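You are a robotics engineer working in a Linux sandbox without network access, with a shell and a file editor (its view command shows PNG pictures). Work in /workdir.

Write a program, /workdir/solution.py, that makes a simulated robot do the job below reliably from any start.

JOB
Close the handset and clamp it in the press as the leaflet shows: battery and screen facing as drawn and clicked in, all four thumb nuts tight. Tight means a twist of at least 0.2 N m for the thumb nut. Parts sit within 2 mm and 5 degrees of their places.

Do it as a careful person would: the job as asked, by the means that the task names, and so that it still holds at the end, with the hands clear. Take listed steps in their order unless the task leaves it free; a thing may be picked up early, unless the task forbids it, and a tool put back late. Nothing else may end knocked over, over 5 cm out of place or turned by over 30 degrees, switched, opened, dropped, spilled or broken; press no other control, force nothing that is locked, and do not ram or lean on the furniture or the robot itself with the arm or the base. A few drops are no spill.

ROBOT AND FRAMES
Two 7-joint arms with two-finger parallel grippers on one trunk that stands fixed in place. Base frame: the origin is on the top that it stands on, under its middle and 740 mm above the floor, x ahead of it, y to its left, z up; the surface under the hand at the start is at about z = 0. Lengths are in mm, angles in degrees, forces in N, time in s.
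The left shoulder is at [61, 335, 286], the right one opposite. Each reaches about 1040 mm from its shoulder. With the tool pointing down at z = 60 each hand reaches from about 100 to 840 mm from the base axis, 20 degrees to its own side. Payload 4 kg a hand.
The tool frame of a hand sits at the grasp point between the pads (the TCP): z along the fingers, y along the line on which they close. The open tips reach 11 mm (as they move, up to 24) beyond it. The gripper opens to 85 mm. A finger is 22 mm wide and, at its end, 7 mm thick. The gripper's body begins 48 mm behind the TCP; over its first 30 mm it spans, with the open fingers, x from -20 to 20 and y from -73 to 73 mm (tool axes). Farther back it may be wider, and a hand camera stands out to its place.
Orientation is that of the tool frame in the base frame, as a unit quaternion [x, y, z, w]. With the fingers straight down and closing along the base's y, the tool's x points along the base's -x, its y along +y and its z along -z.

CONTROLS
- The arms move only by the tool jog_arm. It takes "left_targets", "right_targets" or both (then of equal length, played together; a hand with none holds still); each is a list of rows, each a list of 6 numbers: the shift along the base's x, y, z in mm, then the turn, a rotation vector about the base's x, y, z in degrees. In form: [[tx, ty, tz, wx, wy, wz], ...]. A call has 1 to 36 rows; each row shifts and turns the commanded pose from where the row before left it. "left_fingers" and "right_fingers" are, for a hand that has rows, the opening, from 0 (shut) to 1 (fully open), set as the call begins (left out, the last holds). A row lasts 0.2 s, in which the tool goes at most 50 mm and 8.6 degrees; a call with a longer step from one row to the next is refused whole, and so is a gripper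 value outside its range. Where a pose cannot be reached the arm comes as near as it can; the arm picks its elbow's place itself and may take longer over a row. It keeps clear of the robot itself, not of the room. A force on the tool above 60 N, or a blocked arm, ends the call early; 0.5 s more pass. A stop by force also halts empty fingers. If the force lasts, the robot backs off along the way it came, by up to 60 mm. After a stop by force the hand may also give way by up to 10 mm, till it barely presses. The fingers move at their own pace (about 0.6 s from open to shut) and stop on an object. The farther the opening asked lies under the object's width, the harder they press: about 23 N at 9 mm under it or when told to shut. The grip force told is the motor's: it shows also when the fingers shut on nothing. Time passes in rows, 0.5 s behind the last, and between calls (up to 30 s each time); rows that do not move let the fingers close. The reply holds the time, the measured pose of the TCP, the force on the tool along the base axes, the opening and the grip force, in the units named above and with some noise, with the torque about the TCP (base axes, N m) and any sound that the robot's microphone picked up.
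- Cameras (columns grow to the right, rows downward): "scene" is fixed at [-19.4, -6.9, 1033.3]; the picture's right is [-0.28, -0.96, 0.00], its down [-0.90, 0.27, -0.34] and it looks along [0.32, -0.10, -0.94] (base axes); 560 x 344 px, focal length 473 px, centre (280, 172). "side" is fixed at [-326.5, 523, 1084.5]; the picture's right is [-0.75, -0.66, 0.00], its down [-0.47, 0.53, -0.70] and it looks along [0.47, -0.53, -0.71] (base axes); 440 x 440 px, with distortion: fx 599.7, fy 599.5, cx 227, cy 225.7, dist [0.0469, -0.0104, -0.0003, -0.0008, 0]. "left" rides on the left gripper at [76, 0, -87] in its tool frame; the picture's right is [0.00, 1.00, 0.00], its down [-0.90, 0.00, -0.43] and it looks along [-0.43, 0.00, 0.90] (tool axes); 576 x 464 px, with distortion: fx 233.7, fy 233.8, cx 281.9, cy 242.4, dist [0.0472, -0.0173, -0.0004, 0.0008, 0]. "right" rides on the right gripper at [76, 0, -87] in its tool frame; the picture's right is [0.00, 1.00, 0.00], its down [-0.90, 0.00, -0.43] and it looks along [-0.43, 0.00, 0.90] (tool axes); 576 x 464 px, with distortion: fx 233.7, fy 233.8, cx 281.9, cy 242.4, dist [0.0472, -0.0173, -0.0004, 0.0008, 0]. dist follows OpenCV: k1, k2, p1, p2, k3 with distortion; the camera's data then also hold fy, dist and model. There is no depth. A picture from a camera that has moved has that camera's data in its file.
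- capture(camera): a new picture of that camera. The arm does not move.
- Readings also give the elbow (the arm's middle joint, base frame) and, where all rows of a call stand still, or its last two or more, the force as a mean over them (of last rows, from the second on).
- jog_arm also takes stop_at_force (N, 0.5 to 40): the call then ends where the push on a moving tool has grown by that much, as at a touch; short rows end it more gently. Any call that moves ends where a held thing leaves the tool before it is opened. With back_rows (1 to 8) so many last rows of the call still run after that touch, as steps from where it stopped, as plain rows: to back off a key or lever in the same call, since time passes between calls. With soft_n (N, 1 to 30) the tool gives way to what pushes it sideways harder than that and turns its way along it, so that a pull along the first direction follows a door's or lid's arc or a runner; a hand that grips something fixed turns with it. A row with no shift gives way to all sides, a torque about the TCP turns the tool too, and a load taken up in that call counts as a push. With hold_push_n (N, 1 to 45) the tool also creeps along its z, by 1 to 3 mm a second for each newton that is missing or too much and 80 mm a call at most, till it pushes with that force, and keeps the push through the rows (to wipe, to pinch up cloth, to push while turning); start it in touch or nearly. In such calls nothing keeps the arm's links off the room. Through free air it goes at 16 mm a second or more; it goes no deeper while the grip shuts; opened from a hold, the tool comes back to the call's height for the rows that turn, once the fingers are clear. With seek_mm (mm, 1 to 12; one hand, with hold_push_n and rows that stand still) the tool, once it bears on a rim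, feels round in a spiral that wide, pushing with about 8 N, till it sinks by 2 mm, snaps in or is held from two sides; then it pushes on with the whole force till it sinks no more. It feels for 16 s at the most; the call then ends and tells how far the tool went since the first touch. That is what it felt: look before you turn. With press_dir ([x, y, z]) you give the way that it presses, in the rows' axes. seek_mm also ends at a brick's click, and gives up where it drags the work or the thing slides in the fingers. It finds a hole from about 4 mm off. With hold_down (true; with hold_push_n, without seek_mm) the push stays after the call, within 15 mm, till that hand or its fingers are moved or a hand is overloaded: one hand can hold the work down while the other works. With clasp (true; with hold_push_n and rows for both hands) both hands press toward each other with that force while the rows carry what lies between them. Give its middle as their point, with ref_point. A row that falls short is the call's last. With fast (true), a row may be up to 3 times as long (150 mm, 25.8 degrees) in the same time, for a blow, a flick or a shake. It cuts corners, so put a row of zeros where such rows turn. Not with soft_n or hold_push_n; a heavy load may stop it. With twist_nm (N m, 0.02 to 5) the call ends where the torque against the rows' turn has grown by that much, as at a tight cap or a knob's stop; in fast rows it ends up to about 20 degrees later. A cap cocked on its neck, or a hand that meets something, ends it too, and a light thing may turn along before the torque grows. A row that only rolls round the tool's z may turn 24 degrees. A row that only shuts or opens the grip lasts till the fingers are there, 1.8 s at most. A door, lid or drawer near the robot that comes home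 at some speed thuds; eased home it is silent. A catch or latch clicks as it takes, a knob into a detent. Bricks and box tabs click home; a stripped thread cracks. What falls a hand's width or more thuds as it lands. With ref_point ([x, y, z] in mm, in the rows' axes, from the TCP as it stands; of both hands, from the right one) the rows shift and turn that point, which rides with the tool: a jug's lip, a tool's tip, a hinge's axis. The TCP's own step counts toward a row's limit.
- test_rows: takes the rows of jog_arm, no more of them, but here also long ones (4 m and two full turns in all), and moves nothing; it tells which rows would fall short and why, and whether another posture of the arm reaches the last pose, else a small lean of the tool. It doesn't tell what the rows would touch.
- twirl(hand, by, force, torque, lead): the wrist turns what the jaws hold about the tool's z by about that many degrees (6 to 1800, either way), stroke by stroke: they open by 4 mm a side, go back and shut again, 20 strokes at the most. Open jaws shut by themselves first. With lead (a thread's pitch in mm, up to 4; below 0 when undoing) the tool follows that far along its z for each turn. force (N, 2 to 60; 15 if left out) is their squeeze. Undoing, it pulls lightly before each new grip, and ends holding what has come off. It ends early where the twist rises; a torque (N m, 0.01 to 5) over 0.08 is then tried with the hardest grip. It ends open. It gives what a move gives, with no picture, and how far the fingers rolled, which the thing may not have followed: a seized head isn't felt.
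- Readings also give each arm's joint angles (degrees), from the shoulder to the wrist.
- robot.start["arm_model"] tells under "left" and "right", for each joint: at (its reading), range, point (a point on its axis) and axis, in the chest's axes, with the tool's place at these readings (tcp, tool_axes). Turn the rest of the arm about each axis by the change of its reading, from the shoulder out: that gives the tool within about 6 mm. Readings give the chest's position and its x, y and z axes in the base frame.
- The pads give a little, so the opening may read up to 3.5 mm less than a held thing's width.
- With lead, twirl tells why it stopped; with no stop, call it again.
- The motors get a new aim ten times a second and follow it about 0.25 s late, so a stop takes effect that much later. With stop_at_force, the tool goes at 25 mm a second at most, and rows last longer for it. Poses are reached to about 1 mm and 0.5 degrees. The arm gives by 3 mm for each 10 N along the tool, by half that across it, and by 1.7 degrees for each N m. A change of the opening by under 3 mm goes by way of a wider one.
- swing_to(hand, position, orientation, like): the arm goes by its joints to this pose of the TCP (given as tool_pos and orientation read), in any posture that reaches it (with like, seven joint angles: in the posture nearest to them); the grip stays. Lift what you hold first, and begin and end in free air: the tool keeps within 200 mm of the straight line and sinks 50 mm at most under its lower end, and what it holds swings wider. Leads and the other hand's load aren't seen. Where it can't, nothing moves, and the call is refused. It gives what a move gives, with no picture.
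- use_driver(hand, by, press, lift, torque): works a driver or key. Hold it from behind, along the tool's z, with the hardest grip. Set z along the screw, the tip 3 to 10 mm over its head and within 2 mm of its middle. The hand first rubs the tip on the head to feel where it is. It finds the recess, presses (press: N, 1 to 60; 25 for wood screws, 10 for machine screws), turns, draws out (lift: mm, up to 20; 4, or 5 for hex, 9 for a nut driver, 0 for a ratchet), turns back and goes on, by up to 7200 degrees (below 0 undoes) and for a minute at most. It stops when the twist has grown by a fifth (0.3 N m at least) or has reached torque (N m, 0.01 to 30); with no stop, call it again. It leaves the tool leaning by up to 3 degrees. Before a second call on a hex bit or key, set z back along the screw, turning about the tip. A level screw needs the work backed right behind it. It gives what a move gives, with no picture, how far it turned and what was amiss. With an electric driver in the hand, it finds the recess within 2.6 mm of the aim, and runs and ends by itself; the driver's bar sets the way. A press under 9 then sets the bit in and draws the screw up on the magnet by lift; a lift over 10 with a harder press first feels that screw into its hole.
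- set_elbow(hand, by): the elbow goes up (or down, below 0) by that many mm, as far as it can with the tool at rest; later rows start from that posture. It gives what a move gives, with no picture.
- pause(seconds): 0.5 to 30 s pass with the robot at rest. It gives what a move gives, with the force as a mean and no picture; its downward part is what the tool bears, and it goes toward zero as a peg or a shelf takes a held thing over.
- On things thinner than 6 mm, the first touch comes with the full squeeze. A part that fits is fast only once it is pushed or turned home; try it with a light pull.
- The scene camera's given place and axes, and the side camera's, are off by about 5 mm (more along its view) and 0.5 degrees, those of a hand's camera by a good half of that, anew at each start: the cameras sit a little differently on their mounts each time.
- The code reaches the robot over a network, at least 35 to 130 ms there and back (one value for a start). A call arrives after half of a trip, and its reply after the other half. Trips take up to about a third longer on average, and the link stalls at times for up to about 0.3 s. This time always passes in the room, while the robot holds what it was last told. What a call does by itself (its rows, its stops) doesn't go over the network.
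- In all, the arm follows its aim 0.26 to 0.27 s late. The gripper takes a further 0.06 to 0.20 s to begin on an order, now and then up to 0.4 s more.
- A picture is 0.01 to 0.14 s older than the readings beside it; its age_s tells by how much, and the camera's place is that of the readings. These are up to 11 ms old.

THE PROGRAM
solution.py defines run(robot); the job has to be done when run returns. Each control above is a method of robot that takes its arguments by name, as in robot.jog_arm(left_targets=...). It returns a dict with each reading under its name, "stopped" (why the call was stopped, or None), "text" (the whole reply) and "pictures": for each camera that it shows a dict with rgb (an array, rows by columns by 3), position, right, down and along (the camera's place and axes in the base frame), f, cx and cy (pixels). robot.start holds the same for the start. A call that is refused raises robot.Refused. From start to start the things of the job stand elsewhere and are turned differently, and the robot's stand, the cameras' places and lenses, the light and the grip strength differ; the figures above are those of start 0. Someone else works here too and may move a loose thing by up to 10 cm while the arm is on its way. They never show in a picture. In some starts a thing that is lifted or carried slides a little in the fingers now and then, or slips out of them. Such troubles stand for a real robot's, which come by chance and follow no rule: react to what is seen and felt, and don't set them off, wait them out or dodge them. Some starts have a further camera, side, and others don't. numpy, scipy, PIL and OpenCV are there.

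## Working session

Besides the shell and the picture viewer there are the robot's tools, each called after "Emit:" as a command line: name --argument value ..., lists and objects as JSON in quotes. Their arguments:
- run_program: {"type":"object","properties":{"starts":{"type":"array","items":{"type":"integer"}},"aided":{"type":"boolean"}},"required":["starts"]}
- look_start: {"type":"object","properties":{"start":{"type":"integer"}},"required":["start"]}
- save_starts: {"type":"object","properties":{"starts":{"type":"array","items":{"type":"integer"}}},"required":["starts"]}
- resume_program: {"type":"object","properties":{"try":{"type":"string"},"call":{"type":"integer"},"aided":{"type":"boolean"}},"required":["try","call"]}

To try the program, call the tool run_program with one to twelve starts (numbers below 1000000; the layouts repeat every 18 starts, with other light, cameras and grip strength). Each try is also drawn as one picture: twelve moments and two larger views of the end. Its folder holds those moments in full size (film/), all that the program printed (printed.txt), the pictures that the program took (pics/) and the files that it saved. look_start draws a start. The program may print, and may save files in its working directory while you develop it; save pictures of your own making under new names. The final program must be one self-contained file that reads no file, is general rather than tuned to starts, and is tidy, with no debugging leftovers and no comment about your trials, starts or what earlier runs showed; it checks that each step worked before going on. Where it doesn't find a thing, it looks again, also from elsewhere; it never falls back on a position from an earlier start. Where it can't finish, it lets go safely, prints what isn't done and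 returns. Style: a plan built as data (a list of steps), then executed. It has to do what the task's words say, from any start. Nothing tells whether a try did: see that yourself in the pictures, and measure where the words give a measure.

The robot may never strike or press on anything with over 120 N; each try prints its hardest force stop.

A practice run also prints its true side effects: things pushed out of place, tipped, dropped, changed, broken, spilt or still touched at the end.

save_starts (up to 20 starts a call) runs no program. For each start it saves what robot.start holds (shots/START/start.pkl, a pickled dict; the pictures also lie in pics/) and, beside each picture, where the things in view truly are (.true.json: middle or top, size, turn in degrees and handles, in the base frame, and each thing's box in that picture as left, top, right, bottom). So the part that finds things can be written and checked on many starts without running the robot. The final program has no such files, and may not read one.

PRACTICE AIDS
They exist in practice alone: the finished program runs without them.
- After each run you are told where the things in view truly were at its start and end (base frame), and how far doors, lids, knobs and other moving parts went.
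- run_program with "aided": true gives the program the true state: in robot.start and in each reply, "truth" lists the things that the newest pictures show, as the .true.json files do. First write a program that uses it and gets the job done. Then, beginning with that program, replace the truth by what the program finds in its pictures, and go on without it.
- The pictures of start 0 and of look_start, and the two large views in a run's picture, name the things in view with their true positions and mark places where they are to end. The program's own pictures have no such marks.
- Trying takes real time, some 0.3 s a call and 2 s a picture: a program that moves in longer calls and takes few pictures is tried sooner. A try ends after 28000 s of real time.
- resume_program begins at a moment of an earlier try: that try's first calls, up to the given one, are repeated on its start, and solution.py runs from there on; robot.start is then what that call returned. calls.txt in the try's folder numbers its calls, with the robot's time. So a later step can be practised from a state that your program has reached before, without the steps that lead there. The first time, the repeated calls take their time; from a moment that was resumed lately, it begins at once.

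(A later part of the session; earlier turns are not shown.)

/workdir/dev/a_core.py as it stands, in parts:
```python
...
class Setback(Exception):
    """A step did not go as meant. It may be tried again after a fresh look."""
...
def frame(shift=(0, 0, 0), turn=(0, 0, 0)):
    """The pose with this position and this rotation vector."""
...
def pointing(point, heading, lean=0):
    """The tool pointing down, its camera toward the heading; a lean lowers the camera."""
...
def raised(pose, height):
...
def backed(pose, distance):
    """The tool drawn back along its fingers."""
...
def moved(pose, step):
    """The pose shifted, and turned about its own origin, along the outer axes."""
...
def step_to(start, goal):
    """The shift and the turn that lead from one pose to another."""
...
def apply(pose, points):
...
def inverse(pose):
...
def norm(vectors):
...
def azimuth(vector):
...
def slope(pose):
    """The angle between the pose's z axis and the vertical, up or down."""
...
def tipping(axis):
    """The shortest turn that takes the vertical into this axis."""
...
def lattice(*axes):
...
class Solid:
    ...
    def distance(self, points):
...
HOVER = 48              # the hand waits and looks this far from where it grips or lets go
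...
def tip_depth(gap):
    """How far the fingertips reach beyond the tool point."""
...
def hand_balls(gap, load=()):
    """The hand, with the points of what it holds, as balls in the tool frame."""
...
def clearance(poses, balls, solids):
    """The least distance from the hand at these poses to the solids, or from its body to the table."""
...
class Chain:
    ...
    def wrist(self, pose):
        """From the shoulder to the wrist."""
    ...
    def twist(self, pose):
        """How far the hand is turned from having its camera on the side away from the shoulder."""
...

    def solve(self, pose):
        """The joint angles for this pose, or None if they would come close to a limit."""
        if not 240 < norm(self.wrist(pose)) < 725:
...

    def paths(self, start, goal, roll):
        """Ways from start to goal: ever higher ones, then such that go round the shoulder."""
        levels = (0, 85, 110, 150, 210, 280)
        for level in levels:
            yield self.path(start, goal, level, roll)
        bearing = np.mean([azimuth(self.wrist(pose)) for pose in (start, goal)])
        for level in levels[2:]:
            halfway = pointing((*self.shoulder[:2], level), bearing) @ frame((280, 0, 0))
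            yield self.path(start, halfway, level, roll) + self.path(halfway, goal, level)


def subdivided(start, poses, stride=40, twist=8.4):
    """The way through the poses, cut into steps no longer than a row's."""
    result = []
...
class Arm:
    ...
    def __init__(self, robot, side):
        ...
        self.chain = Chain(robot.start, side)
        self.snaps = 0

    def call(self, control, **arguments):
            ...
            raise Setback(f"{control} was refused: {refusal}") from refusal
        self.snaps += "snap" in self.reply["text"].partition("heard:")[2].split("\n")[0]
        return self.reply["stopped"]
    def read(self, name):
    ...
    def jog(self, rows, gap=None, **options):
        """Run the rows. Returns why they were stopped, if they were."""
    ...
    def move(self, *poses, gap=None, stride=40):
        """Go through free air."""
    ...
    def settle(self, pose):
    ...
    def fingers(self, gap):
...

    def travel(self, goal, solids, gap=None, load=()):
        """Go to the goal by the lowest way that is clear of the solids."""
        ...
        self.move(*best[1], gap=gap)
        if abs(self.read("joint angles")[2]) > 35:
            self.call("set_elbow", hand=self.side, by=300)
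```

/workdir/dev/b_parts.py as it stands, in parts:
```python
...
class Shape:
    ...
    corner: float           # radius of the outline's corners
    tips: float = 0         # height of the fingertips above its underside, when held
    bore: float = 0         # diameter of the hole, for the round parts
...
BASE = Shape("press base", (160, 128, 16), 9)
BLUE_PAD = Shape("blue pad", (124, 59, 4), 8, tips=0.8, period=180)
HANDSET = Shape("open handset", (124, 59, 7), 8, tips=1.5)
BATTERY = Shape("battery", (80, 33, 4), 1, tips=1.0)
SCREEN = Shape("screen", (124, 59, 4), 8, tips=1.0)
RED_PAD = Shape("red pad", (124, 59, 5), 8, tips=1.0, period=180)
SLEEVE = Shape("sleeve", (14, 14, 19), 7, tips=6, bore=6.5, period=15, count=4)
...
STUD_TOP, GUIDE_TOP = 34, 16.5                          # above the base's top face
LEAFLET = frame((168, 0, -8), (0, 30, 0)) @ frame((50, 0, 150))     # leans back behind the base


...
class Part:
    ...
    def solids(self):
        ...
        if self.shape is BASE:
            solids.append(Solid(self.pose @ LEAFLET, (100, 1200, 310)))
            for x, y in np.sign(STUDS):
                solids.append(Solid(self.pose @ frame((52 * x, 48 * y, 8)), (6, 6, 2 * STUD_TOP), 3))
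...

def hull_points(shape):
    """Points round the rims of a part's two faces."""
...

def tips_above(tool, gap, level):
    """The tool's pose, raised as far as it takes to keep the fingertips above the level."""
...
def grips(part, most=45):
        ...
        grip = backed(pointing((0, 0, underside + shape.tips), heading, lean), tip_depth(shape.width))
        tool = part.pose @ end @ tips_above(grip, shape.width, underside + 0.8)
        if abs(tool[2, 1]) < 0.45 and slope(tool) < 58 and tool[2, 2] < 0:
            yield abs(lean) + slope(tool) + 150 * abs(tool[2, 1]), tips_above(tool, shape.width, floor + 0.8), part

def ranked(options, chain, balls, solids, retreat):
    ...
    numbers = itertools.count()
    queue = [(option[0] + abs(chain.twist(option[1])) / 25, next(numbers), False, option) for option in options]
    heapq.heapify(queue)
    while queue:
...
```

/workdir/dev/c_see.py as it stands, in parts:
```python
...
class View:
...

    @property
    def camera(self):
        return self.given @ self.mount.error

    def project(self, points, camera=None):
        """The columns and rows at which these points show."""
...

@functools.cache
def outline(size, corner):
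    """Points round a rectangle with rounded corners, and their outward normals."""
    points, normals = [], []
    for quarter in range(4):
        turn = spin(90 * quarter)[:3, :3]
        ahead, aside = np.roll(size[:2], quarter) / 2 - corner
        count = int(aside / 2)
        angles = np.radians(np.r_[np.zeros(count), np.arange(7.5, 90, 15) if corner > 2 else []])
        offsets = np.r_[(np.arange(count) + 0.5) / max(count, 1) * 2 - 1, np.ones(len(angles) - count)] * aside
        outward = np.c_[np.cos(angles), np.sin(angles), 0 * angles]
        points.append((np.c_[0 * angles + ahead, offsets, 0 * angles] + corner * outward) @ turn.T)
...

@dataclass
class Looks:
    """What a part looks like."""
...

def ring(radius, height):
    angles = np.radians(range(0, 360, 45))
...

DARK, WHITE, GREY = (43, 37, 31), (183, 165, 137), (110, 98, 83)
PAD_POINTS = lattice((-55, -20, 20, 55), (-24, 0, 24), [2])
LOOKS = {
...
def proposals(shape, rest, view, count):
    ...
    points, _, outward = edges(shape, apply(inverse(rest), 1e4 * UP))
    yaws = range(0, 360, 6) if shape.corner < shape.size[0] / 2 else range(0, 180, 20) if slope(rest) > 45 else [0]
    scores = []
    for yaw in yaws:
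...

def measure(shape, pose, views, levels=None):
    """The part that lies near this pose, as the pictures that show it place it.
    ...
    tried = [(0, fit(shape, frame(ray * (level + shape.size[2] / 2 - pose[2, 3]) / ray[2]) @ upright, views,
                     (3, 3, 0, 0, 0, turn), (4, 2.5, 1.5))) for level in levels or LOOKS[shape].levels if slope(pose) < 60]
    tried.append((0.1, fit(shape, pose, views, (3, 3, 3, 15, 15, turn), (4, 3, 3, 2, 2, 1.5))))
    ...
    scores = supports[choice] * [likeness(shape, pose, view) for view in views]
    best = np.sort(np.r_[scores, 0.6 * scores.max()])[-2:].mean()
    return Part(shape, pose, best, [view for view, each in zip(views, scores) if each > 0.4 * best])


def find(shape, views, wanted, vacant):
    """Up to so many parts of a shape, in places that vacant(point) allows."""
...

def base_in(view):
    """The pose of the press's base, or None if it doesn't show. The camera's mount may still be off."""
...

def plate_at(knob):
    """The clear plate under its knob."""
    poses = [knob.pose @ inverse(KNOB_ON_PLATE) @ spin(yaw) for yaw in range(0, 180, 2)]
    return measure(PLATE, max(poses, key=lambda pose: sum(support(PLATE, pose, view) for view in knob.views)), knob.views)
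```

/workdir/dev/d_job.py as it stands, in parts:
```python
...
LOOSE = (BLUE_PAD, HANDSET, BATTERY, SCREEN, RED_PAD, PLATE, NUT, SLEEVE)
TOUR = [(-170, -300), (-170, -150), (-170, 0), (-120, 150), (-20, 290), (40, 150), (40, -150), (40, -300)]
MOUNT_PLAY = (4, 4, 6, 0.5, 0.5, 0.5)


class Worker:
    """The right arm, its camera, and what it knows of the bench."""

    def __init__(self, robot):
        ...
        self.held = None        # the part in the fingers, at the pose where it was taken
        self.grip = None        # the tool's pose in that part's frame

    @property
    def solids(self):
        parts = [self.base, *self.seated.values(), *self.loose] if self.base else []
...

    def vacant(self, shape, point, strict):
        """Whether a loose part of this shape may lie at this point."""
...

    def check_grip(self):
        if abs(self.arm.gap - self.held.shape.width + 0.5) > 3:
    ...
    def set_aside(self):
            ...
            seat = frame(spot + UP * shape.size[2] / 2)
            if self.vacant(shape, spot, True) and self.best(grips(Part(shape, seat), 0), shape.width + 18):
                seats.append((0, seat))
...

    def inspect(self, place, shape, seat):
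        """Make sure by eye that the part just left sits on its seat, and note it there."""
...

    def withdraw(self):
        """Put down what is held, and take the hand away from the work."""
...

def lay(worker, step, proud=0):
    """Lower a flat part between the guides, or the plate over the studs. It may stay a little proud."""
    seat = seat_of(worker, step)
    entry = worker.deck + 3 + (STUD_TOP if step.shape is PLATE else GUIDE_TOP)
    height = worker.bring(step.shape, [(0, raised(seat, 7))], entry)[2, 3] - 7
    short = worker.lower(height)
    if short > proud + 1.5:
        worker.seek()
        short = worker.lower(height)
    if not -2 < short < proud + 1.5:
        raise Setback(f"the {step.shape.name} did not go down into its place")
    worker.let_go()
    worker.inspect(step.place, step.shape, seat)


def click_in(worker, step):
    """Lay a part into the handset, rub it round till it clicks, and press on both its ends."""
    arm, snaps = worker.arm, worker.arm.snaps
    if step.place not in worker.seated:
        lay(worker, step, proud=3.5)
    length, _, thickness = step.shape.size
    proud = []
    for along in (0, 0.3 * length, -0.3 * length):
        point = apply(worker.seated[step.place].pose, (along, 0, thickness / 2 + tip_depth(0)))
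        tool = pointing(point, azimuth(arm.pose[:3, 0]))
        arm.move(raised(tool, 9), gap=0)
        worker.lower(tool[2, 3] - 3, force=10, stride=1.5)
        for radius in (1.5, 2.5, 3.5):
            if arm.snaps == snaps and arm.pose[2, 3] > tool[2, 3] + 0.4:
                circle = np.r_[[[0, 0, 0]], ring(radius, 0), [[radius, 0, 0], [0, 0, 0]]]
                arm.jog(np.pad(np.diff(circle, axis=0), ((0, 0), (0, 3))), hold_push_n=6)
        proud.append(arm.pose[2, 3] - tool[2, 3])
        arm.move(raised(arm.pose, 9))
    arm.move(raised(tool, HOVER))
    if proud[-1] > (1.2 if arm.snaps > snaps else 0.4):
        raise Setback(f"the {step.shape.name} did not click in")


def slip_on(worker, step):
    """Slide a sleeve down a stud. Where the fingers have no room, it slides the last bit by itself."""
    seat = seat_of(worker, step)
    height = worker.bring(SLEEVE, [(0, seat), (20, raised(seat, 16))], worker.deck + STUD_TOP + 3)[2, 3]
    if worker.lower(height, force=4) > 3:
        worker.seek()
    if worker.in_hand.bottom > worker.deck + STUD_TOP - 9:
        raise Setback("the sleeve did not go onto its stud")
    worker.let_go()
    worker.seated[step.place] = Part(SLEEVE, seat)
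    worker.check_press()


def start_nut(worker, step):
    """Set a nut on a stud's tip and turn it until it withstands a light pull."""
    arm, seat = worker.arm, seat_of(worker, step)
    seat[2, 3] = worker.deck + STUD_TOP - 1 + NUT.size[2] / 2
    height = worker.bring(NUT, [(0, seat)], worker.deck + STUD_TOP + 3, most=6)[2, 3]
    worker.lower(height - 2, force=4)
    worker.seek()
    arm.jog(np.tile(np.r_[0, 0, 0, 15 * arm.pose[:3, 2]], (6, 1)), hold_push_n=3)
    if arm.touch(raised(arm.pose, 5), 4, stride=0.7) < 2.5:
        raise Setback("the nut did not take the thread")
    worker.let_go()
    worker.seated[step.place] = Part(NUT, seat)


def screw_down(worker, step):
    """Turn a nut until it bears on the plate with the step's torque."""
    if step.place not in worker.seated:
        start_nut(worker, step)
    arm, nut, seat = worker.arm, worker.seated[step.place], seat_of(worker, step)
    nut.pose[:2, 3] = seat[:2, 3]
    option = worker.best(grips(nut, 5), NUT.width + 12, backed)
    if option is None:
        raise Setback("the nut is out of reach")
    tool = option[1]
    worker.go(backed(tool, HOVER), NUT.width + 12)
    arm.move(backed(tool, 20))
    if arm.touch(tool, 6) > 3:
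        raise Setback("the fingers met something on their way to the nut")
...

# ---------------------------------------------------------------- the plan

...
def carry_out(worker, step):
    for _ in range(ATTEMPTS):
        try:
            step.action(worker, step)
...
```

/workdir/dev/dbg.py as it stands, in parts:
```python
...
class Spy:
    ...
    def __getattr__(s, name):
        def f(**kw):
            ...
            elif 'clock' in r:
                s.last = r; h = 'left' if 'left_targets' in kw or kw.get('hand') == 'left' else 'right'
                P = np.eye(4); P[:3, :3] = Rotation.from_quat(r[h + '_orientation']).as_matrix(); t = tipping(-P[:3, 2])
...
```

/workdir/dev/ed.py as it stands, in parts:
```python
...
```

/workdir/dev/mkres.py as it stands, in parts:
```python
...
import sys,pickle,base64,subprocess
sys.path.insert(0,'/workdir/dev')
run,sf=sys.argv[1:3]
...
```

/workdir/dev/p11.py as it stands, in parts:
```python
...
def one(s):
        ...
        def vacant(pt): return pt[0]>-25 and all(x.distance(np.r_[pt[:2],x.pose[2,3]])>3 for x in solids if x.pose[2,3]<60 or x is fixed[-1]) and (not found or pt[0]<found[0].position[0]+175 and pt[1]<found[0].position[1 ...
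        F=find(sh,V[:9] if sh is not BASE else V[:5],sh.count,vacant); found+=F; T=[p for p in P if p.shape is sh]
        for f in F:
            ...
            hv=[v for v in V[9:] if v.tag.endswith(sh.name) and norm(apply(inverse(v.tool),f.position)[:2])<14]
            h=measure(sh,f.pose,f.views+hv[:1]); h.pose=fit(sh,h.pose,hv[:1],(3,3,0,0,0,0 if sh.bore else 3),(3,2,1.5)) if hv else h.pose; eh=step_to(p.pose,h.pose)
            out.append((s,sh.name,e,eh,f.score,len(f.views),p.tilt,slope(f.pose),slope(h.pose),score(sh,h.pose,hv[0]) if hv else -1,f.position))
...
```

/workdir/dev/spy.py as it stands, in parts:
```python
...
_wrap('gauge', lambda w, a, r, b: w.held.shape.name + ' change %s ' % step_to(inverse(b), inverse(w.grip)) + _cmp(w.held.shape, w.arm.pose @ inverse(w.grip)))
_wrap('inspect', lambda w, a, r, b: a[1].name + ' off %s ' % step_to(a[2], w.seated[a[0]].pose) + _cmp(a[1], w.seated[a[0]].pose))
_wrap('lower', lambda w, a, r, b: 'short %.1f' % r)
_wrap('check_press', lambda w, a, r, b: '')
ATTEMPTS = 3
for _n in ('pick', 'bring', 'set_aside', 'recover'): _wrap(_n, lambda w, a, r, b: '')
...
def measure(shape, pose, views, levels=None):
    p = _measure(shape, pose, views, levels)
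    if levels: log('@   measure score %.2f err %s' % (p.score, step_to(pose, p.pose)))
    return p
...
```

View /tmp/a.png

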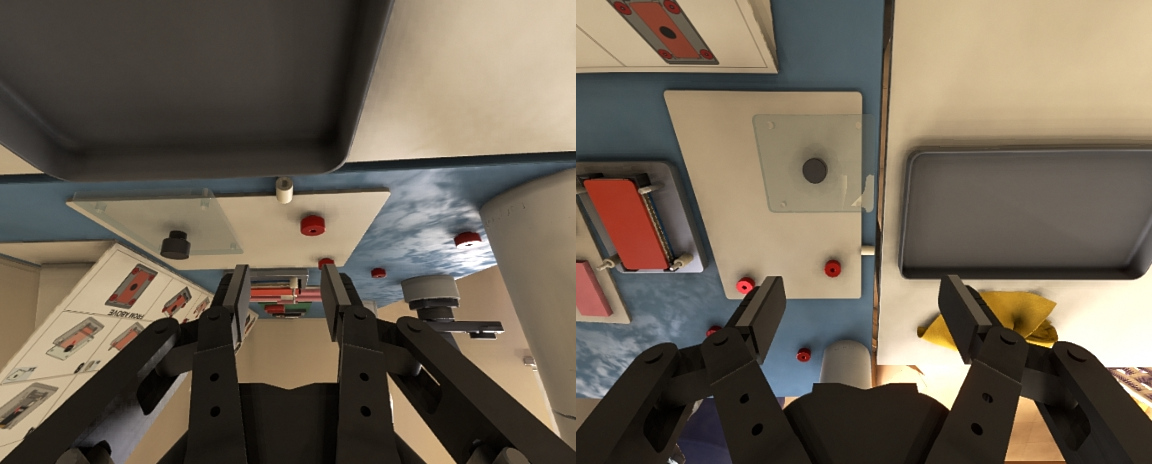

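```bash
cd /workdir/dev; cat >> vw.py <<'EOF'
exec(compile(open('/workdir/dev/d_job.py').read(),'/workdir/dev/d_job.py','exec'),globals())
class Fake:
    Refused=ValueError
    def __init__(s,run): s.start=pickle.load(open(f'/workdir/runs/{run}/start.pkl','rb'))
def worker(run,k):
    """worker as it was at picture k"""
    w=Worker(Fake(run)); p=pic(f'/workdir/runs/{run}/v{k:03d}.pkl'); S=p['state']; P=lambda p:p and Part(SH[p[0]],p[1])
    w.base,w.seated,w.loose=P(S['base']),{k:P(p) for k,p in S['seated'].items()},[P(p) for p in S['loose']]
    w.spots,w.held,w.grip,w.mount.error=S['spots'],P(S['held']),S['grip'],S['mount']; w.arm.reply=p['read']; return w
def desc(w,T): t=tipping(-T[:3,2]); return '%s h%.0f tilt%.0f tw%.0f J%s'%(T[:3,3].round(),azimuth((frame(turn=-t)@T)[:3,0]),norm(t),w.arm.chain.twist(T),None if (j:=w.arm.chain.solve(T)) is None else j.round())
EOF
cat > /tmp/t.py <<'EOF'
import sys; sys.path.insert(0,'/workdir/dev')
from vw import *
w=worker('022_start9',39); part=[p for p in w.loose if p.shape is SLEEVE][0]
print(desc(w,w.arm.pose),w.arm.read('joint angles'))
for c,tool,_ in itertools.islice(ranked(grips(part),w.arm.chain,hand_balls(32),w.solids,backed),3):
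    goal=backed(tool,HOVER); balls=hand_balls(32); start=w.arm.pose
    print(round(c),desc(w,goal),'end room',clearance([goal],balls,w.solids))
    for path in w.arm.chain.paths(start,goal,w.arm.read('joint angles')[6]):
        P=subdivided(start,path,15); R=[[ (s.distance(apply(p,balls[:,:3]))-balls[:,3]).min() for s in w.solids] for p in P]; i,j=np.unravel_index(np.argmin(R),np.shape(R))
        print('   %.0f at %d/%d solid %d'%(np.min(R),i,len(P),j),P[i][:3,3].round(),end=';')
    print()
EOF
python /tmp/t.py
```

```text
[243.  -8.  94.] h90 tilt0 tw30 J[ 60.  27.   0. 118.  -0.  35.  31.] [ 63.   26.7   3.9 118.4  -3.4  35.   33.8]
70 [  -1. -219.   66.] h120 tilt35 tw0 J[119.  35.   0. 134.   1.  46.   0.] end room 25.0
   -30 at 18/27 solid 1 [  71. -157.   75.];   -30 at 18/29 solid 1 [  71. -157.   88.];   -30 at 20/32 solid 1 [  71. -157.  110.];   -30 at 22/37 solid 1 [  71. -157.  150.];   -30 at 26/45 solid 1 [  71. -157.  210.];   -30 at 31/55 solid 1 [  71. -157.  280.];   -40 at 19/32 solid 1 [ 45. -92. 110.];   -40 at 21/37 solid 1 [ 45. -92. 150.];   -40 at 25/45 solid 1 [ 45. -92. 210.];   -40 at 30/55 solid 1 [ 45. -92. 280.];
70 [  -9. -226.   66.] h135 tilt35 tw5 J[130.  35.   0. 134.   4.  46.   1.] end room 25.0
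   -11 at 15/27 solid 1 [  93. -137.   78.];   -11 at 15/29 solid 1 [  93. -137.   89.];   -11 at 17/32 solid 1 [  93. -137.  110.];   -11 at 19/37 solid 1 [  93. -137.  150.];   -11 at 23/45 solid 1 [  93. -137.  210.];   -11 at 28/55 solid 1 [  93. -137.  280.];   -48 at 20/37 solid 1 [ 31. -64. 110.];   -48 at 22/42 solid 1 [ 31. -64. 150.];   -48 at 26/50 solid 1 [ 31. -64. 210.];   -48 at 31/60 solid 1 [ 31. -64. 280.];
70 [ -16. -235.   66.] h150 tilt35 tw9 J[141.  35.   0. 135.   7.  45.   2.] end room 25.0
   -11 at 17/30 solid 1 [  84. -133.   77.];   -7 at 17/32 solid 1 [  85. -137.   89.];   1 at 19/35 solid 1 [  88. -144.  110.];   1 at 21/40 solid 1 [  88. -144.  150.];   1 at 25/48 solid 1 [  88. -144.  210.];   1 at 30/58 solid 1 [  88. -144.  280.];   -51 at 20/42 solid 1 [ 30. -51. 110.];   -51 at 22/47 solid 1 [ 30. -51. 150.];   -51 at 26/55 solid 1 [ 30. -51. 210.];   -51 at 31/65 solid 1 [ 30. -51. 280.];
```

```bash
cd /workdir/dev; cat > /tmp/e4.py <<'EOF'
from ed import *
# ---- paths
span('a_core.py','    def paths(self','def subdivided(','''    def paths(self, start, goal, roll):
        """Ways from start to goal: ever higher ones, then such that go round the shoulder."""
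        levels = (0, 85, 110, 150, 210, 280)
        for level in levels:
            yield self.path(start, goal, level, roll)
        bearings = np.linspace(*[azimuth(self.wrist(pose)) for pose in (start, goal)], 5)
        for (radius, chosen), level in itertools.product(((280, [2]), (215, [1, 2, 3, 4]), (215, range(5))), levels[2:]):
            stops = [pointing((*self.shoulder[:2], level), bearings[k]) @ frame((radius, 0, 0)) for k in chosen]
            legs = zip([start] + stops, stops + [goal])
            yield [pose for leg in legs for pose in self.path(*leg, level, roll if leg[0] is start else 0)]


''')
span('a_core.py','    def travel(self','        if abs(self.read("joint angles")[2])','''    def way(self, goal, solids, gap=None, load=()):
        """The lowest way to the goal that is clear of the solids, or None."""
        start, balls = self.pose, hand_balls(max(self.gap, gap or 0), load)
        wanted = min(10, clearance([start, goal], balls, solids) - 1)
        best, most = None, min(wanted, 2) - 0.01
        for path in self.chain.paths(start, goal, self.read("joint angles")[6]):
            room = clearance(subdivided(start, path, 15), balls, solids)
            if room > most:
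                best, most = path, room
            if room >= wanted:
                break
        return best

    def travel(self, goal, solids, gap=None, load=()):
        path = self.way(goal, solids, gap, load)
        if path is None:
            raise Setback("there is no clear way for the hand")
        self.move(*path, gap=gap)
''')
sub('a_core.py','''        self.snaps = 0
''','''        self.snapped = False
''')
sub('a_core.py','self.snaps += "snap"','self.snapped |= "snap"')
# ---- parts
sub('b_parts.py','tips: float = 0 ','tips: float = 0.3 ')
sub('b_parts.py','''    tips: float = 0.3         #''','''    tips: float = 0.3       #''')
sub('b_parts.py','8, tips=0.8, period=180','8, period=180')
sub('b_parts.py','8, tips=1.5)','8, tips=1)')
sub('b_parts.py','1, tips=1.0)','1)')
sub('b_parts.py','8, tips=1.0)','8)')
sub('b_parts.py','8, tips=1.0, period=180','8, period=180')
sub('b_parts.py','''LEAFLET = frame((168, 0, -8), (0, 30, 0)) @ frame((50, 0, 150))     # leans back behind the base
''','''NEIGHBOURS = [                                          # the leaflet, the tray and the cloth, in the base's frame
    (frame((168, 0, -8), (0, 30, 0)) @ frame((50, 0, 150)), (100, 1200, 310)),
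    (frame((5, -535, 7)), (180, 350, 30)),
    (frame((-180, -540, 14)), (150, 280, 44))]
''')
sub('b_parts.py','''            solids.append(Solid(self.pose @ LEAFLET, (100, 1200, 310)))
''','''            solids += [Solid(self.pose @ pose, size) for pose, size in NEIGHBOURS]
''')
span('b_parts.py','def hull_points(','def tips_above(','''@functools.cache
def hull_points(shape):
    """Points round a part's rims."""
    half = np.array(shape.size) / 2
    if not shape.bore:
        return lattice(np.linspace(-1, 1, 9), np.linspace(-1, 1, 5), (-1, 1)) * half
    rims = [(half[0], half[2]), (half[0], shape.hub - half[2]), (shape.bore, -half[2])]
    return np.concatenate([ring(*rim, 30) for rim in rims])


''')
sub('b_parts.py','underside + 0.8)','underside + 0.3)')
sub('b_parts.py','floor + 0.8)','floor + 0.3)')
span('c_see.py','def ring(','DARK, WHITE','')
sub('a_core.py','''@dataclass
class Solid:''','''def ring(radius, height, pitch=45):
    angles = np.radians(range(0, 360, pitch))
    return np.c_[radius * np.cos(angles), radius * np.sin(angles), 0 * angles + height]


@dataclass
class Solid:''')
# ---- finding
sub('c_see.py','''    yaws = range(0, 360, 6) if shape.corner < shape.size[0] / 2 else range(0, 180, 20) if slope(rest) > 45 else [0]
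''','''    yaws = range(0, 360, 6 if shape.corner < shape.size[0] / 2 else 20 if slope(rest) > 1 else 360)
''')
sub('c_see.py','''def measure(shape, pose, views, levels=None):''','''def measure(shape, pose, views, levels):''')
sub('c_see.py','''for level in levels or LOOKS[shape].levels if slope(pose) < 60]''','''for level in levels if slope(pose) < 60]''')
span('c_see.py','def find(shape','def base_in(','''def find(shape, views, wanted, chance, levels):
    """Up to so many parts of a shape. chance(point) tells how likely one is to lie there, from 0 to 1."""
    if shape is PLATE:
        knobs = find(KNOB, views, wanted, chance, np.add(levels, 18))
        return [plate_at(knob, levels) for knob in knobs]
    rests = [frame((0, 0, level + shape.size[2] / 2)) for level in levels[::2]]
    if shape is SLEEVE:
        rests.append(frame((0, 0, levels[0] + 7), (0, 90, 0)))
    found, parts = [], []
    for rest, view in itertools.product(rests, views):
        for pose in proposals(shape, rest, view, 16 if shape.bore else 4):
            if chance(pose[:3, 3]):
                pose = facing(shape, fit(shape, pose, [view], (5, 5, 0, 0, 0, 5), (4, 2)), view)
                if score(shape, pose, view) > 0.15 and not any(
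                        view in part.views and norm(pose[:2, 3] - part.position[:2]) < 4
                        and abs(slope(pose) - slope(part.pose)) < 45 for part in found):
                    found.append(measure(shape, pose, views, levels))
    for part in sorted(found, key=lambda part: slope(part.pose) / 2000 - part.score * chance(part.position)):
        if part.score * chance(part.position) > LOOKS[shape].least and part.bottom > -2 and all(
                norm(part.position - other.position) > 0.9 * shape.size[1] for other in parts):
            parts.append(part)
    return parts[:wanted]


''')
sub('c_see.py','def plate_at(knob):','def plate_at(knob, levels):')
sub('c_see.py','''    return measure(PLATE, max(poses, key=lambda pose: sum(support(PLATE, pose, view) for view in knob.views)), knob.views)''','''    best = max(poses, key=lambda pose: sum(support(PLATE, pose, view) for view in knob.views))
    return measure(PLATE, best, knob.views, levels)''')
EOF
PYTHONPATH=. python /tmp/e4.py; cat > /tmp/t.py <<'EOF'
import sys; sys.path.insert(0,'/workdir/dev')
from vw import *
w=worker('022_start9',39); part=[p for p in w.loose if p.shape is SLEEVE][0]
for c,tool,_ in itertools.islice(ranked(grips(part),w.arm.chain,hand_balls(32),w.solids,backed),4):
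    goal=backed(tool,HOVER); t=time.time(); P=w.arm.way(goal,w.solids,32)
    print(round(c),desc(w,goal),P and (len(P),clearance(subdivided(w.arm.pose,P,15),hand_balls(32),w.solids),sum(w.arm.chain.solve(p) is None for p in P),[p[:3,3].round().astype(int).tolist() for p in P[::4]]),time.time()-t)
for run,pt in (('022_start3',(265,-414,10.)),('022_start11',(202,-412,10.)),('022_start17',(197,-188,10.))):
    V=[rv(run,k) for k in range(0,17)]; V=[v for v in V if v.tag.startswith(('survey','find'))][2:]; m=V[-1].mount
    for v in V: v.mount=m
    F=find(NUT,V,6,lambda p:1,(0,5)); print(run,[(p.position.round(1),round(slope(p.pose)),round(p.score,2),round(p.bottom,1)) for p in F])
EOF
python /tmp/t.py
```

```text
70 [  -1. -219.   66.] h120 tilt35 tw0 J[119.  36.   0. 134.   1.  46.   0.] (26, np.float64(7.126592146700084), 0, [[243, -8, 150], [141, -100, 150], [88, -119, 150], [33, -119, 150], [-20, -133, 150], [-37, -158, 150], [-1, -219, 150]]) 1.06074857711792
70 [  -9. -226.   66.] h135 tilt35 tw5 J[130.  35.   0. 134.   4.  45.   1.] (34, np.float64(7.774812287254008), 0, [[243, -8, 150], [182, -116, 150], [146, -136, 150], [106, -120, 150], [40, -116, 150], [-23, -132, 150], [-60, -155, 150], [-65, -178, 150], [-9, -226, 150]]) 1.1727666854858398
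70 [ -16. -235.   66.] h150 tilt35 tw9 J[141.  35.   0. 135.   7.  44.   2.] (29, np.float64(5.696768808875724), 0, [[243, -8, 110], [125, -96, 110], [70, -115, 110], [20, -119, 110], [-51, -146, 110], [-108, -196, 110], [-71, -211, 110], [-16, -235, 66]]) 1.250110149383545
70 [  31. -215.   66.] h75 tilt35 tw-12 J[ 86.  35.   0. 137. -10.  43.  -2.] (10, np.float64(18.904450604641347), 0, [[243, -8, 94], [137, -112, 80], [31, -215, 66]]) 0.0663595199584961
022_start3 [(array([ 481.4, -135.5,    7.5]), 0, np.float64(0.79), np.float64(0.0)), (array([135.4, -87. ,   7.5]), 0, np.float64(0.76), np.float64(0.0)), (array([ 264.9, -414. ,    9.6]), 35, np.float64(0.75), np.float64(0.1)), (array([  89.6, -206.7,    7.5]), 0, np.float64(0.67), np.float64(0.0))]
022_start11 [(array([ 202.5, -411.9,    9.9]), 23, np.float64(0.77), np.float64(0.7)), (array([210.9, -83.9,   7.5]), 0, np.float64(0.75), np.float64(0.0)), (array([ 302.4, -379.2,   12.5]), 0, np.float64(0.59), np.float64(5.0)), (array([ 109.6, -219.6,    7.5]), 0, np.float64(0.46), np.float64(0.0))]
022_start17 [(array([ 483.6, -184.3,   12.5]), 0, np.float64(0.75), np.float64(5.0)), (array([ 196.5, -187.7,    9.4]), 23, np.float64(0.67), np.float64(0.1)), (array([ 286.3, -267.7,   12.5]), 0, np.float64(0.64), np.float64(5.0)), (array([ 110.4, -192.1,    7.5]), 0, np.float64(0.39), np.float64(0.0))]
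```

```bash
cd /workdir/dev; cat > /tmp/e5.py <<'EOF'
from ed import *
sub('c_see.py','''    best = np.sort(np.r_[scores, 0.6 * scores.max()])[-2:].mean()
''','''    best = np.sqrt(np.sort(np.r_[scores, 0.6 * scores.max() * (len(views) < 3)])[-2:].prod())
''')
sub('b_parts.py','''    queue = [(option[0] + abs(chain.twist(option[1])) / 25, next(numbers), False, option) for option in options]
''','''    queue = [(option[0] + chain.strain(option[1]), next(numbers), False, option) for option in options]
''')
sub('a_core.py','''    def solve(self, pose):''','''    def strain(self, pose):
        """A cost for twisting the hand and for swinging the arm far round."""
        return abs(self.twist(pose)) / 25 + max(0, abs(azimuth(self.wrist(pose))) - 60) / 5

    def solve(self, pose):''')
F='d_job.py'
sub(F,'''TOUR = [(-170, -300), (-170, -150), (-170, 0), (-120, 150), (-20, 290), (40, 150), (40, -150), (40, -300)]
''','''TOUR = [(-170, -300), (-170, -150), (-170, 0), (-120, 150), (-20, 290), (40, 150), (40, -150), (40, -300)]
ROUNDS = [  # where to look from, about the base: (x, y, the hand's height, its twist); whether on things too
    ([(*offset, 230, 0) for offset in TOUR], False),
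    ([(*offset, 170, 55) for offset in TOUR], False),
    ([(*offset, 170, -55) for offset in TOUR] + [(0, 0, 170, twist) for twist in (-80, 0, 80)], True)]
''')
sub(F,'''        self.grip = None        # the tool's pose in that part's frame
''','''        self.grip = None        # the tool's pose in that part's frame
        self.setbacks = 0       # in the step at hand
''')
span(F,'    def vacant(','    def check_grip(','''    def chance(self, shape, point, anywhere=False):
        """How likely it is that a loose part of this shape lies at this point, from 0 to 1."""
        ahead, aside = point[:2] - self.base.position[:2]
        taken = [solid for solid in (self.fixtures if anywhere else self.solids) if slope(solid.pose) < 20]
        twins = [part.position for part in self.seated.values() if part.shape is shape and shape.bore]
        if (point[0] < -60 or ahead > 175 or aside > (200 if shape.bore else 400)
                or any(solid.distance(np.r_[point[:2], solid.pose[2, 3]]) < 3 for solid in taken)
                or any(norm(point[:2] - other[:2]) < 14 for other in twins)):
            return 0
        return 0.7 ** sum(norm(point[:2] - other[:2]) < 14 for other in self.doubts)

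    def survey(self, views=()):
        """Find the loose parts. While one is missing, look again, lower, from other sides and on things."""
        views, have = list(views), [part.shape for part in [*self.seated.values(), self.held] if part]
        stack = max([part.top for part in self.seated.values() if not part.shape.bore], default=self.deck)
        self.loose = []
        for stations, anywhere in ROUNDS:
            for x, y, height, twist in stations + [(0, 0, 230, 0)] * (not views):
                views += self.look_at(self.base.position[:2] + (x, y), height, twist)
            for shape in LOOSE:
                others, wanted = [part for part in self.loose if part.shape is not shape], shape.count - have.count(shape)
                if len(self.loose) - len(others) < wanted:
                    levels = (0, 5, 14, self.deck, 19, self.deck + GUIDE_TOP, stack) if anywhere else LOOKS[shape].levels
                    self.loose = others
                    self.loose += find(shape, views, wanted, functools.partial(self.chance, shape, anywhere=anywhere), levels)
            if len(self.loose) + len(have) == sum(shape.count for shape in LOOSE):
                return

    def confirm(self, part):
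        """Measure a loose part from close by."""
        shape, view = part.shape, self.look()
        levels = [level for level in LOOKS[shape].levels if abs(level - part.bottom) > 1] + [part.bottom]
        pose = measure(shape, part.pose, part.views + [view], levels).pose
        pose = fit(shape, pose, [view], (3, 3, 0, 0, 0, 0 if shape.bore and slope(pose) < 60 else 3), (3, 2, 1.5))
        if score(shape, pose, view) < 0.25:
            self.doubts.append(part.position)
            raise Setback(f"the {shape.name} is not where it was seen")
        part.pose = pose

    def reach(self, tool):
        """Come down along the open fingers, feeling the last of the way."""
        self.arm.move(backed(tool, 25))
        if self.arm.touch(tool, 6) > 3:
            raise Setback("the fingers met something on their way down")
        self.arm.settle(tool)

    def grasp(self, part, tool):
        self.reach(tool)
        miss = apply(inverse(tool), self.arm.pose[:3, 3]) * [1, 0, 1]       # the fingers centre it along y
        self.arm.fingers(part.shape.width - 9)
        self.held, self.grip = part, inverse(part.pose) @ tool @ frame(miss)
        self.check_grip()

    def pick(self, shape, suits):
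        """Take up a loose part, if possible by a grip that suits what comes next."""
        if not any(part.shape is shape for part in self.loose):
            self.survey()
        opening = shape.width + (18 if shape.bore else 12)
        options = [option for part in self.loose if part.shape is shape for option in grips(part)]
        spare, options = itertools.tee(ranked(options, self.arm.chain, hand_balls(opening), self.solids, backed))
        options = (option for option in options if suits(inverse(option[2].pose) @ option[1]))
        for _, tool, part in itertools.islice(itertools.chain(options, spare), 12):
            if self.arm.way(backed(tool, HOVER), self.solids, opening):
                break
        else:
            raise Setback(f"no {shape.name} is to be seen within reach")
        grip = inverse(part.pose) @ tool
        if len(part.views) < 2 or slope(part.pose) > 1:
            for twist in (60, -60):
                part.views += self.look_at(part.position, 110, twist, -45)
        self.go(backed(tool, HOVER), opening)
        self.confirm(part)
        tool = tips_above(part.pose @ grip, shape.width, part.bottom + 0.3)
        self.grasp(part, tool)
        self.loose.remove(part)
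        self.arm.move(backed(tool, HOVER))
        if slope(part.pose) < 1 and part.bottom < 7 and (shape.bore or shape is PLATE):
            self.spots.append(np.r_[part.position[:2], part.bottom])

''')
sub(F,'if self.vacant(shape, spot, True) and','if self.chance(shape, spot) and')
span(F,'    def inspect(','    def withdraw(','''    def inspect(self, shape, seat, slack=2):
        """The part on this seat, as pictures place it, or None if it isn't seen there."""
        views, level = [], Part(shape, seat).bottom
        for twist in (None, 60, -60):
            views += self.look_at(seat[:3, 3], level + 75, twist) if twist else [self.look()]
            part = measure(shape, seat, views, [level])
            error = step_to(seat, part.pose)
            if part.score > 0.2 and norm(error[:2]) < slack and abs(error[2]) < 3 and norm(error[3:]) < 5:
                return Part(shape, moved(seat, error * [1, 1, 0, 0, 0, 1]))
        return None

    def landed(self, shape, seat, slack=2):
        """After a setback, the part if it has come to lie on its seat nonetheless, else None."""
        return self.inspect(shape, seat, slack) if self.setbacks and not self.held else None

    def recover(self):
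        """Get the hand clear and forget where the loose parts were. At every other setback, start afresh."""
        self.setbacks += 1
        if self.held and self.arm.gap < self.held.shape.width - 3.5:
            self.held = None
        if not self.held:
            self.arm.fingers(self.arm.gap + 10)
        if self.arm.pose[2, 3] < 130 and self.arm.touch(raised(self.arm.pose, HOVER), 10) > 20 and self.held:
            self.let_go()
        if self.held and self.setbacks % 2 == 0:
            self.set_aside()
        self.loose = [] if not self.held else self.loose
        if self.base and not self.held:
            self.check_press()

''')
span(F,'def lay(','def slip_on(','''def lay(worker, step, proud=0):
    """Lower a flat part between the guides, or the plate over the studs. It may stay a little proud."""
    seat = seat_of(worker, step)
    part = worker.landed(step.shape, seat, 2 + proud)
    if part is None:
        entry = worker.deck + 3 + (STUD_TOP if step.shape is PLATE else GUIDE_TOP)
        height = worker.bring(step.shape, [(0, raised(seat, 7))], entry)[2, 3] - 7
        short = worker.lower(height)
        for _ in range(2):
            if short > proud + 1.5:
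                worker.seek()
                short = worker.lower(height)
        if not -2.5 < short < proud + 2.5:
            raise Setback(f"the {step.shape.name} did not go down into its place")
        worker.let_go()
        part = worker.inspect(step.shape, seat, 2 + proud)
    if part is None:
        raise Setback(f"the {step.shape.name} is not seen in its place")
    worker.seated[step.place] = part


def click_in(worker, step):
    """Lay a part into the handset, rub it round till it clicks, and press on both its ends."""
    arm, seat = worker.arm, seat_of(worker, step)
    worker.seated.pop(step.place, None)
    lay(worker, step, proud=3.5)
    length, _, thickness = step.shape.size
    astray = step_to(worker.seated[step.place].pose, seat)[:3] * [1, 1, 0]
    heading, proud = azimuth(arm.pose[:3, 0]), []
    for along in (0, 0.3 * length, -0.3 * length):
        tool = pointing(apply(seat, (along, 0, thickness / 2 + tip_depth(0))), heading)
        arm.move(raised(tool, 9), gap=0)
        worker.lower(tool[2, 3] - 3, force=10, stride=1.5)
        for radius in (1.5, 2.5, 3.5):
            if not arm.snapped and arm.pose[2, 3] > tool[2, 3] + 0.4:
                circle = np.r_[[-astray], ring(radius, 0), [[radius, 0, 0], [0, 0, 0]]]
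                arm.jog(np.pad(np.diff(circle, axis=0), ((0, 0), (0, 3))), hold_push_n=6)
                astray = 0 * astray
        proud.append(arm.pose[2, 3] - tool[2, 3])
        arm.move(raised(arm.pose, 9))
    arm.move(raised(tool, HOVER))
    if proud[-1] > (1.2 if arm.snapped else 0.4):
        raise Setback(f"the {step.shape.name} did not click in")


''')
span(F,'def slip_on(','# ---------------------------------------------------------------- the plan','''def slip_on(worker, step):
    """Slide a sleeve down a stud. Where the fingers have no room, it slides the last bit by itself."""
    seat, tip = seat_of(worker, step), worker.deck + STUD_TOP
    if not worker.landed(SLEEVE, seat):
        height = worker.bring(SLEEVE, [(0, seat), (20, raised(seat, 16))], tip + 3)[2, 3]
        if worker.lower(height, force=4) > 3:
            worker.seek()
        if worker.in_hand.bottom > tip - 9:
            raise Setback("the sleeve did not go onto its stud")
        worker.let_go()
    worker.seated[step.place] = Part(SLEEVE, seat)
    worker.check_press()


def over_nut(worker, nut):
    """Take the open fingers to above a nut on its stud. Returns the tool's pose for gripping it."""
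    option = worker.best(grips(nut, 5), NUT.width + 12, backed)
    if option is None:
        raise Setback("the nut is out of reach")
    worker.go(backed(option[1], HOVER), NUT.width + 12)
    return option[1]


def start_nut(worker, step):
    """Set a nut on a stud's tip and turn it until it withstands a light pull."""
    arm, seat, tip = worker.arm, seat_of(worker, step), worker.deck + STUD_TOP
    seat[2, 3] = tip - 1 + NUT.size[2] / 2
    if nut := worker.landed(NUT, seat, 3):
        worker.grasp(nut, over_nut(worker, nut))
    else:
        worker.lower(worker.bring(NUT, [(0, seat)], tip + 3, most=6)[2, 3] - 2, force=4)
    worker.seek()
    arm.jog(np.tile(np.r_[0, 0, 0, 15 * arm.pose[:3, 2]], (6, 1)), hold_push_n=3)
    if arm.touch(raised(arm.pose, 5), 4, stride=0.7) < 2.5:
        raise Setback("the nut did not take the thread")
    worker.let_go()
    worker.seated[step.place] = Part(NUT, seat)


def screw_down(worker, step):
    """Turn a nut until it bears on the plate with the step's torque."""
    if step.place not in worker.seated:
        start_nut(worker, step)
    arm, nut, seat = worker.arm, worker.seated[step.place], seat_of(worker, step)
    worker.reach(over_nut(worker, nut))
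    tight = False
    for _ in range(5):
        if not tight:
            arm.call("twirl", hand="right", by=1080, lead=PITCH, torque=step.torque)
            tight = "rose to the torque" in arm.reply["text"]
            rolled = float(arm.reply["text"].partition("fingers rolled:")[2].split()[0])
            nut.pose[2, 3] = max(seat[2, 3], nut.pose[2, 3] - PITCH * abs(rolled) / 360)
    arm.move(backed(arm.pose, HOVER))
    if not tight or nut.position[2] - seat[2, 3] > 1.5:
        raise Setback("the nut did not come tight on the plate")


''')
sub(F,'''    for _ in range(ATTEMPTS):
        try:''','''    worker.setbacks, worker.arm.snapped = 0, False
    while worker.setbacks < ATTEMPTS:
        try:''')
sub('b_parts.py','''NEIGHBOURS = [''','''PITCH = 1.0                                             # of the studs' thread
NEIGHBOURS = [''')
sub('b_parts.py','''    def solids(self):''','''    @property
    def top(self):
        return apply(self.pose, hull_points(self.shape))[:, 2].max()

    def solids(self):''')
sub('spy.py','''_wrap('inspect', lambda w, a, r, b: a[1].name + ' off %s ' % step_to(a[2], w.seated[a[0]].pose) + _cmp(a[1], w.seated[a[0]].pose))''','''_wrap('inspect', lambda w, a, r, b: a[0].name + (' off %s ' % step_to(a[1], r.pose) + _cmp(a[0], r.pose) if r else ' NOT SEEN'))''')
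sub('spy.py','''def measure(shape, pose, views, levels=None):''','''def measure(shape, pose, views, levels):''')
sub('spy.py','''    if levels: log(''','''    if SPY.tag.startswith('inspect'): log(''')
sub('spy.py','ATTEMPTS = 3','ATTEMPTS = 4')
sub('dbg.py',"                s.last = r; h =","                if name == 'twirl' and not hasattr(Spy, 'told'): Spy.told = 1; log('KEYS', [k for k in r if not k.startswith(('left', 'right'))])\n                s.last = r; h =")
sub('p11.py','''        F=find(sh,V[:9] if sh is not BASE else V[:5],sh.count,vacant); found+=F;''','''        F=find(sh,V[:9] if sh is not BASE else V[:5],sh.count+1,lambda p:float(vacant(p)),LOOKS[sh].levels)
        if len(F)>sh.count: print(s,'EXTRA',sh.name,F[-1].position,round(F[-1].score,2),round(slope(F[-1].pose)),len(F[-1].views))
        F=F[:sh.count]; found+=F;''')
sub('p11.py','f.views+hv[:1]);','f.views+hv[:1],LOOKS[sh].levels);')
EOF
PYTHONPATH=. python /tmp/e5.py && ./mk.sh a_core b_parts c_see d_job dbg truth spy; python p11.py 2>&1 | cut -c1-200
```

```text
3 EXTRA sleeve [ 359.38 -442.28    8.62] 0.51 90 2
4 EXTRA sleeve [ 245.79 -441.9     7.85] 0.46 88 4
5 EXTRA sleeve [282.54  35.04   6.6 ] 0.55 87 6
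9 EXTRA sleeve [ 258.25 -396.35    5.18] 0.6 89 3
10 EXTRA sleeve [ 350.24 -393.07    8.27] 0.55 89 2
11 EXTRA sleeve [298.35 -12.44   6.04] 0.49 87 7
15 EXTRA sleeve [ 203.36 -116.58    7.61] 0.55 80 5
16 EXTRA sleeve [ 304.33 -742.31    8.57] 0.45 88 1
17 EXTRA sleeve [385.58  -8.73  10.48] 0.47 87 5
0 EXTRA sleeve [ 327.3  -441.62    8.24] 0.51 86 3
1 EXTRA sleeve [262.09 -60.06  11.99] 0.49 88 5
2 EXTRA sleeve [ 360.62 -442.67   10.12] 0.49 90 2
6 EXTRA sleeve [ 366.03 -442.68    8.56] 0.5 90 2
7 EXTRA sleeve [ 200.58 -309.17    8.64] 0.58 63 3
8 EXTRA sleeve [ 335.84 -389.01   11.59] 0.58 89 2
12 EXTRA sleeve [ 323.45 -393.04    8.18] 0.56 89 2
13 EXTRA sleeve [ 307.26 -138.53    8.58] 0.55 89 8
14 EXTRA sleeve [ 334.7  -437.97   11.56] 0.62 84 2
time 20.376006457540726
press base 18 survey [0.26 0.17 0.   0.02] [0.36 0.35 0.   0.08] hover [0.25 0.17 0.   0.02] [0.36 0.35 0.   0.07] minscore [0.66 0.67 0.76] []
blue pad 18 survey [-0.11  0.33 -0.   -0.05] [0.38 0.53 0.   0.25] hover [-0.15 -0.02  0.   -0.04] [0.46 0.51 0.   0.24] minscore [0.88 0.91 0.91] [0.87 0.87 0.89 0.89]
open handset 18 survey [ 0.02 -0.01  0.   -0.01] [0.36 0.42 0.   0.3 ] hover [-0.13  0.14  0.   -0.02] [0.44 0.45 0.   0.24] minscore [0.59 0.61 0.63] [0.74 0.83 0.83 0.83]
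    ODD 2 battery [353.37 181.11  14.14] [ 0.37  1.11 -1.86] score 0.74 n2 tilt 0/3/0 hover 0.70
    ODD 5 battery [291.91 239.43   7.  ] [-3.09  3.43 -9.  ] score 0.65 n1 tilt 0/0/0 hover 0.72
    ODD 8 battery [335.31 256.12   7.  ] [-0.69  4.12 -9.  ] score 0.64 n1 tilt 0/0/0 hover 0.74
    ODD 10 battery [352.11 233.71   7.  ] [-0.89  3.71 -9.  ] score 0.62 n1 tilt 0/0/0 hover 0.70
    ODD 12 battery [313.64 246.57   7.  ] [-1.36  3.57 -9.  ] score 0.64 n1 tilt 0/0/0 hover 0.69
    ODD 13 battery [300.25 232.95   7.  ] [-2.75  2.95 -9.  ] score 0.61 n1 tilt 0/0/0 hover 0.70
battery 12 survey [0.54 0.29 0.   0.11] [0.55 0.66 0.   0.34] hover [ 0.23 -0.05  0.    0.04] [0.36 0.56 0.   0.29] minscore [0.65 0.69 0.72] [0.62 0.66 0.68 0.69]
screen 18 survey [-0.04  0.23 -0.   -0.09] [0.46 0.5  0.   0.23] hover [-0.06 -0.05  0.   -0.03] [0.54 0.48 0.   0.25] minscore [0.77 0.77 0.79] [0.81 0.82 0.83 0.84]
    ODD 2 red pad [427.02 105.19  15.73] [ 0.02  0.19 -0.77] score 0.97 n2 tilt 0/2/0 hover 0.87
red pad 17 survey [ 0.11  0.24  0.   -0.05] [0.55 0.43 0.   0.24] hover [-0.29  0.07  0.   -0.02] [0.54 0.4  0.   0.25] minscore [0.75 0.75 0.75] [0.85 0.88 0.89 0.9 ]
clear plate 18 survey [0.3  0.15 0.13 0.  ] [0.38 0.49 0.37 0.24] hover [0.32 0.21 0.06 0.01] [0.68 0.27 0.26 0.24] minscore [0.52 0.61 0.72] [0.74 0.75 0.76 0.76]
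    ODD 1 thumb nut [ 364.76 -466.01    7.5 ] [ 0.76 -1.01 -0.5 ] score 0.47 n3 tilt 4/0/0 hover 0.54
    ODD 3 thumb nut [ 264.9  -413.45    9.99] [-0.1   0.55 -0.01] score 0.81 n5 tilt 37/34/36 hover 0.89
    ODD 11 thumb nut [ 202.36 -411.62   10.25] [0.36 0.38 0.25] score 0.64 n5 tilt 26/22/25 hover 0.90
    ODD 12 thumb nut [  79.82 -247.34   12.5 ] [2.82 2.66 5.  ] score 0.39 n2 tilt 0/0/0 hover 0.15
    ODD 17 thumb nut [ 196.26 -187.92    9.14] [-0.74  0.08 -0.86] score 0.73 n8 tilt 24/23/22 hover 0.79
thumb nut 67 survey [-0.12 -0.08  0.    0.  ] [0.62 0.49 0.   0.  ] hover [-0.03  0.03  0.    0.  ] [0.49 0.48 0.   0.  ] minscore [0.31 0.31 0.35] [0.01 0.49 0.54 0.57]
    ODD 0 sleeve [ 193.42 -282.79    8.1 ] [-0.58  0.21  1.1 ] score 0.72 n5 tilt 90/86/86 hover 0.22
    ODD 1 sleeve [278.72 -56.67   7.66] [149.72 105.33  -1.84] score 0.53 n6 tilt 0/90/89 hover -1.00
    ODD 1 sleeve [175.13 -58.1    7.82] [ 46.13 103.9   -1.68] score 0.50 n3 tilt 0/79/78 hover -1.00
    ODD 7 sleeve [ 391.95 -685.87    9.5 ] [-0.05 -2.87 -5.  ] score 0.55 n1 tilt 0/0/0 hover 0.74
    ODD 9 sleeve [ 431.9  -138.56   15.83] [-0.1  -0.56  1.33] score 0.87 n3 tilt 0/1/1 hover 0.79
    ODD 12 sleeve [ 349.44 -395.48    5.33] [ 51.44 -27.48  -1.67] score 0.62 n3 tilt 90/88/88 hover -1.00
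sleeve 66 survey [-0.39 -0.13  0.    0.  ] [0.66 0.49 0.   0.  ] hover [-0.41 -0.05  0.02  0.  ] [0.5  0.55 0.15 0.  ] minscore [0.44 0.51 0.53] [0.59 0.62 0.63 0.65]
```

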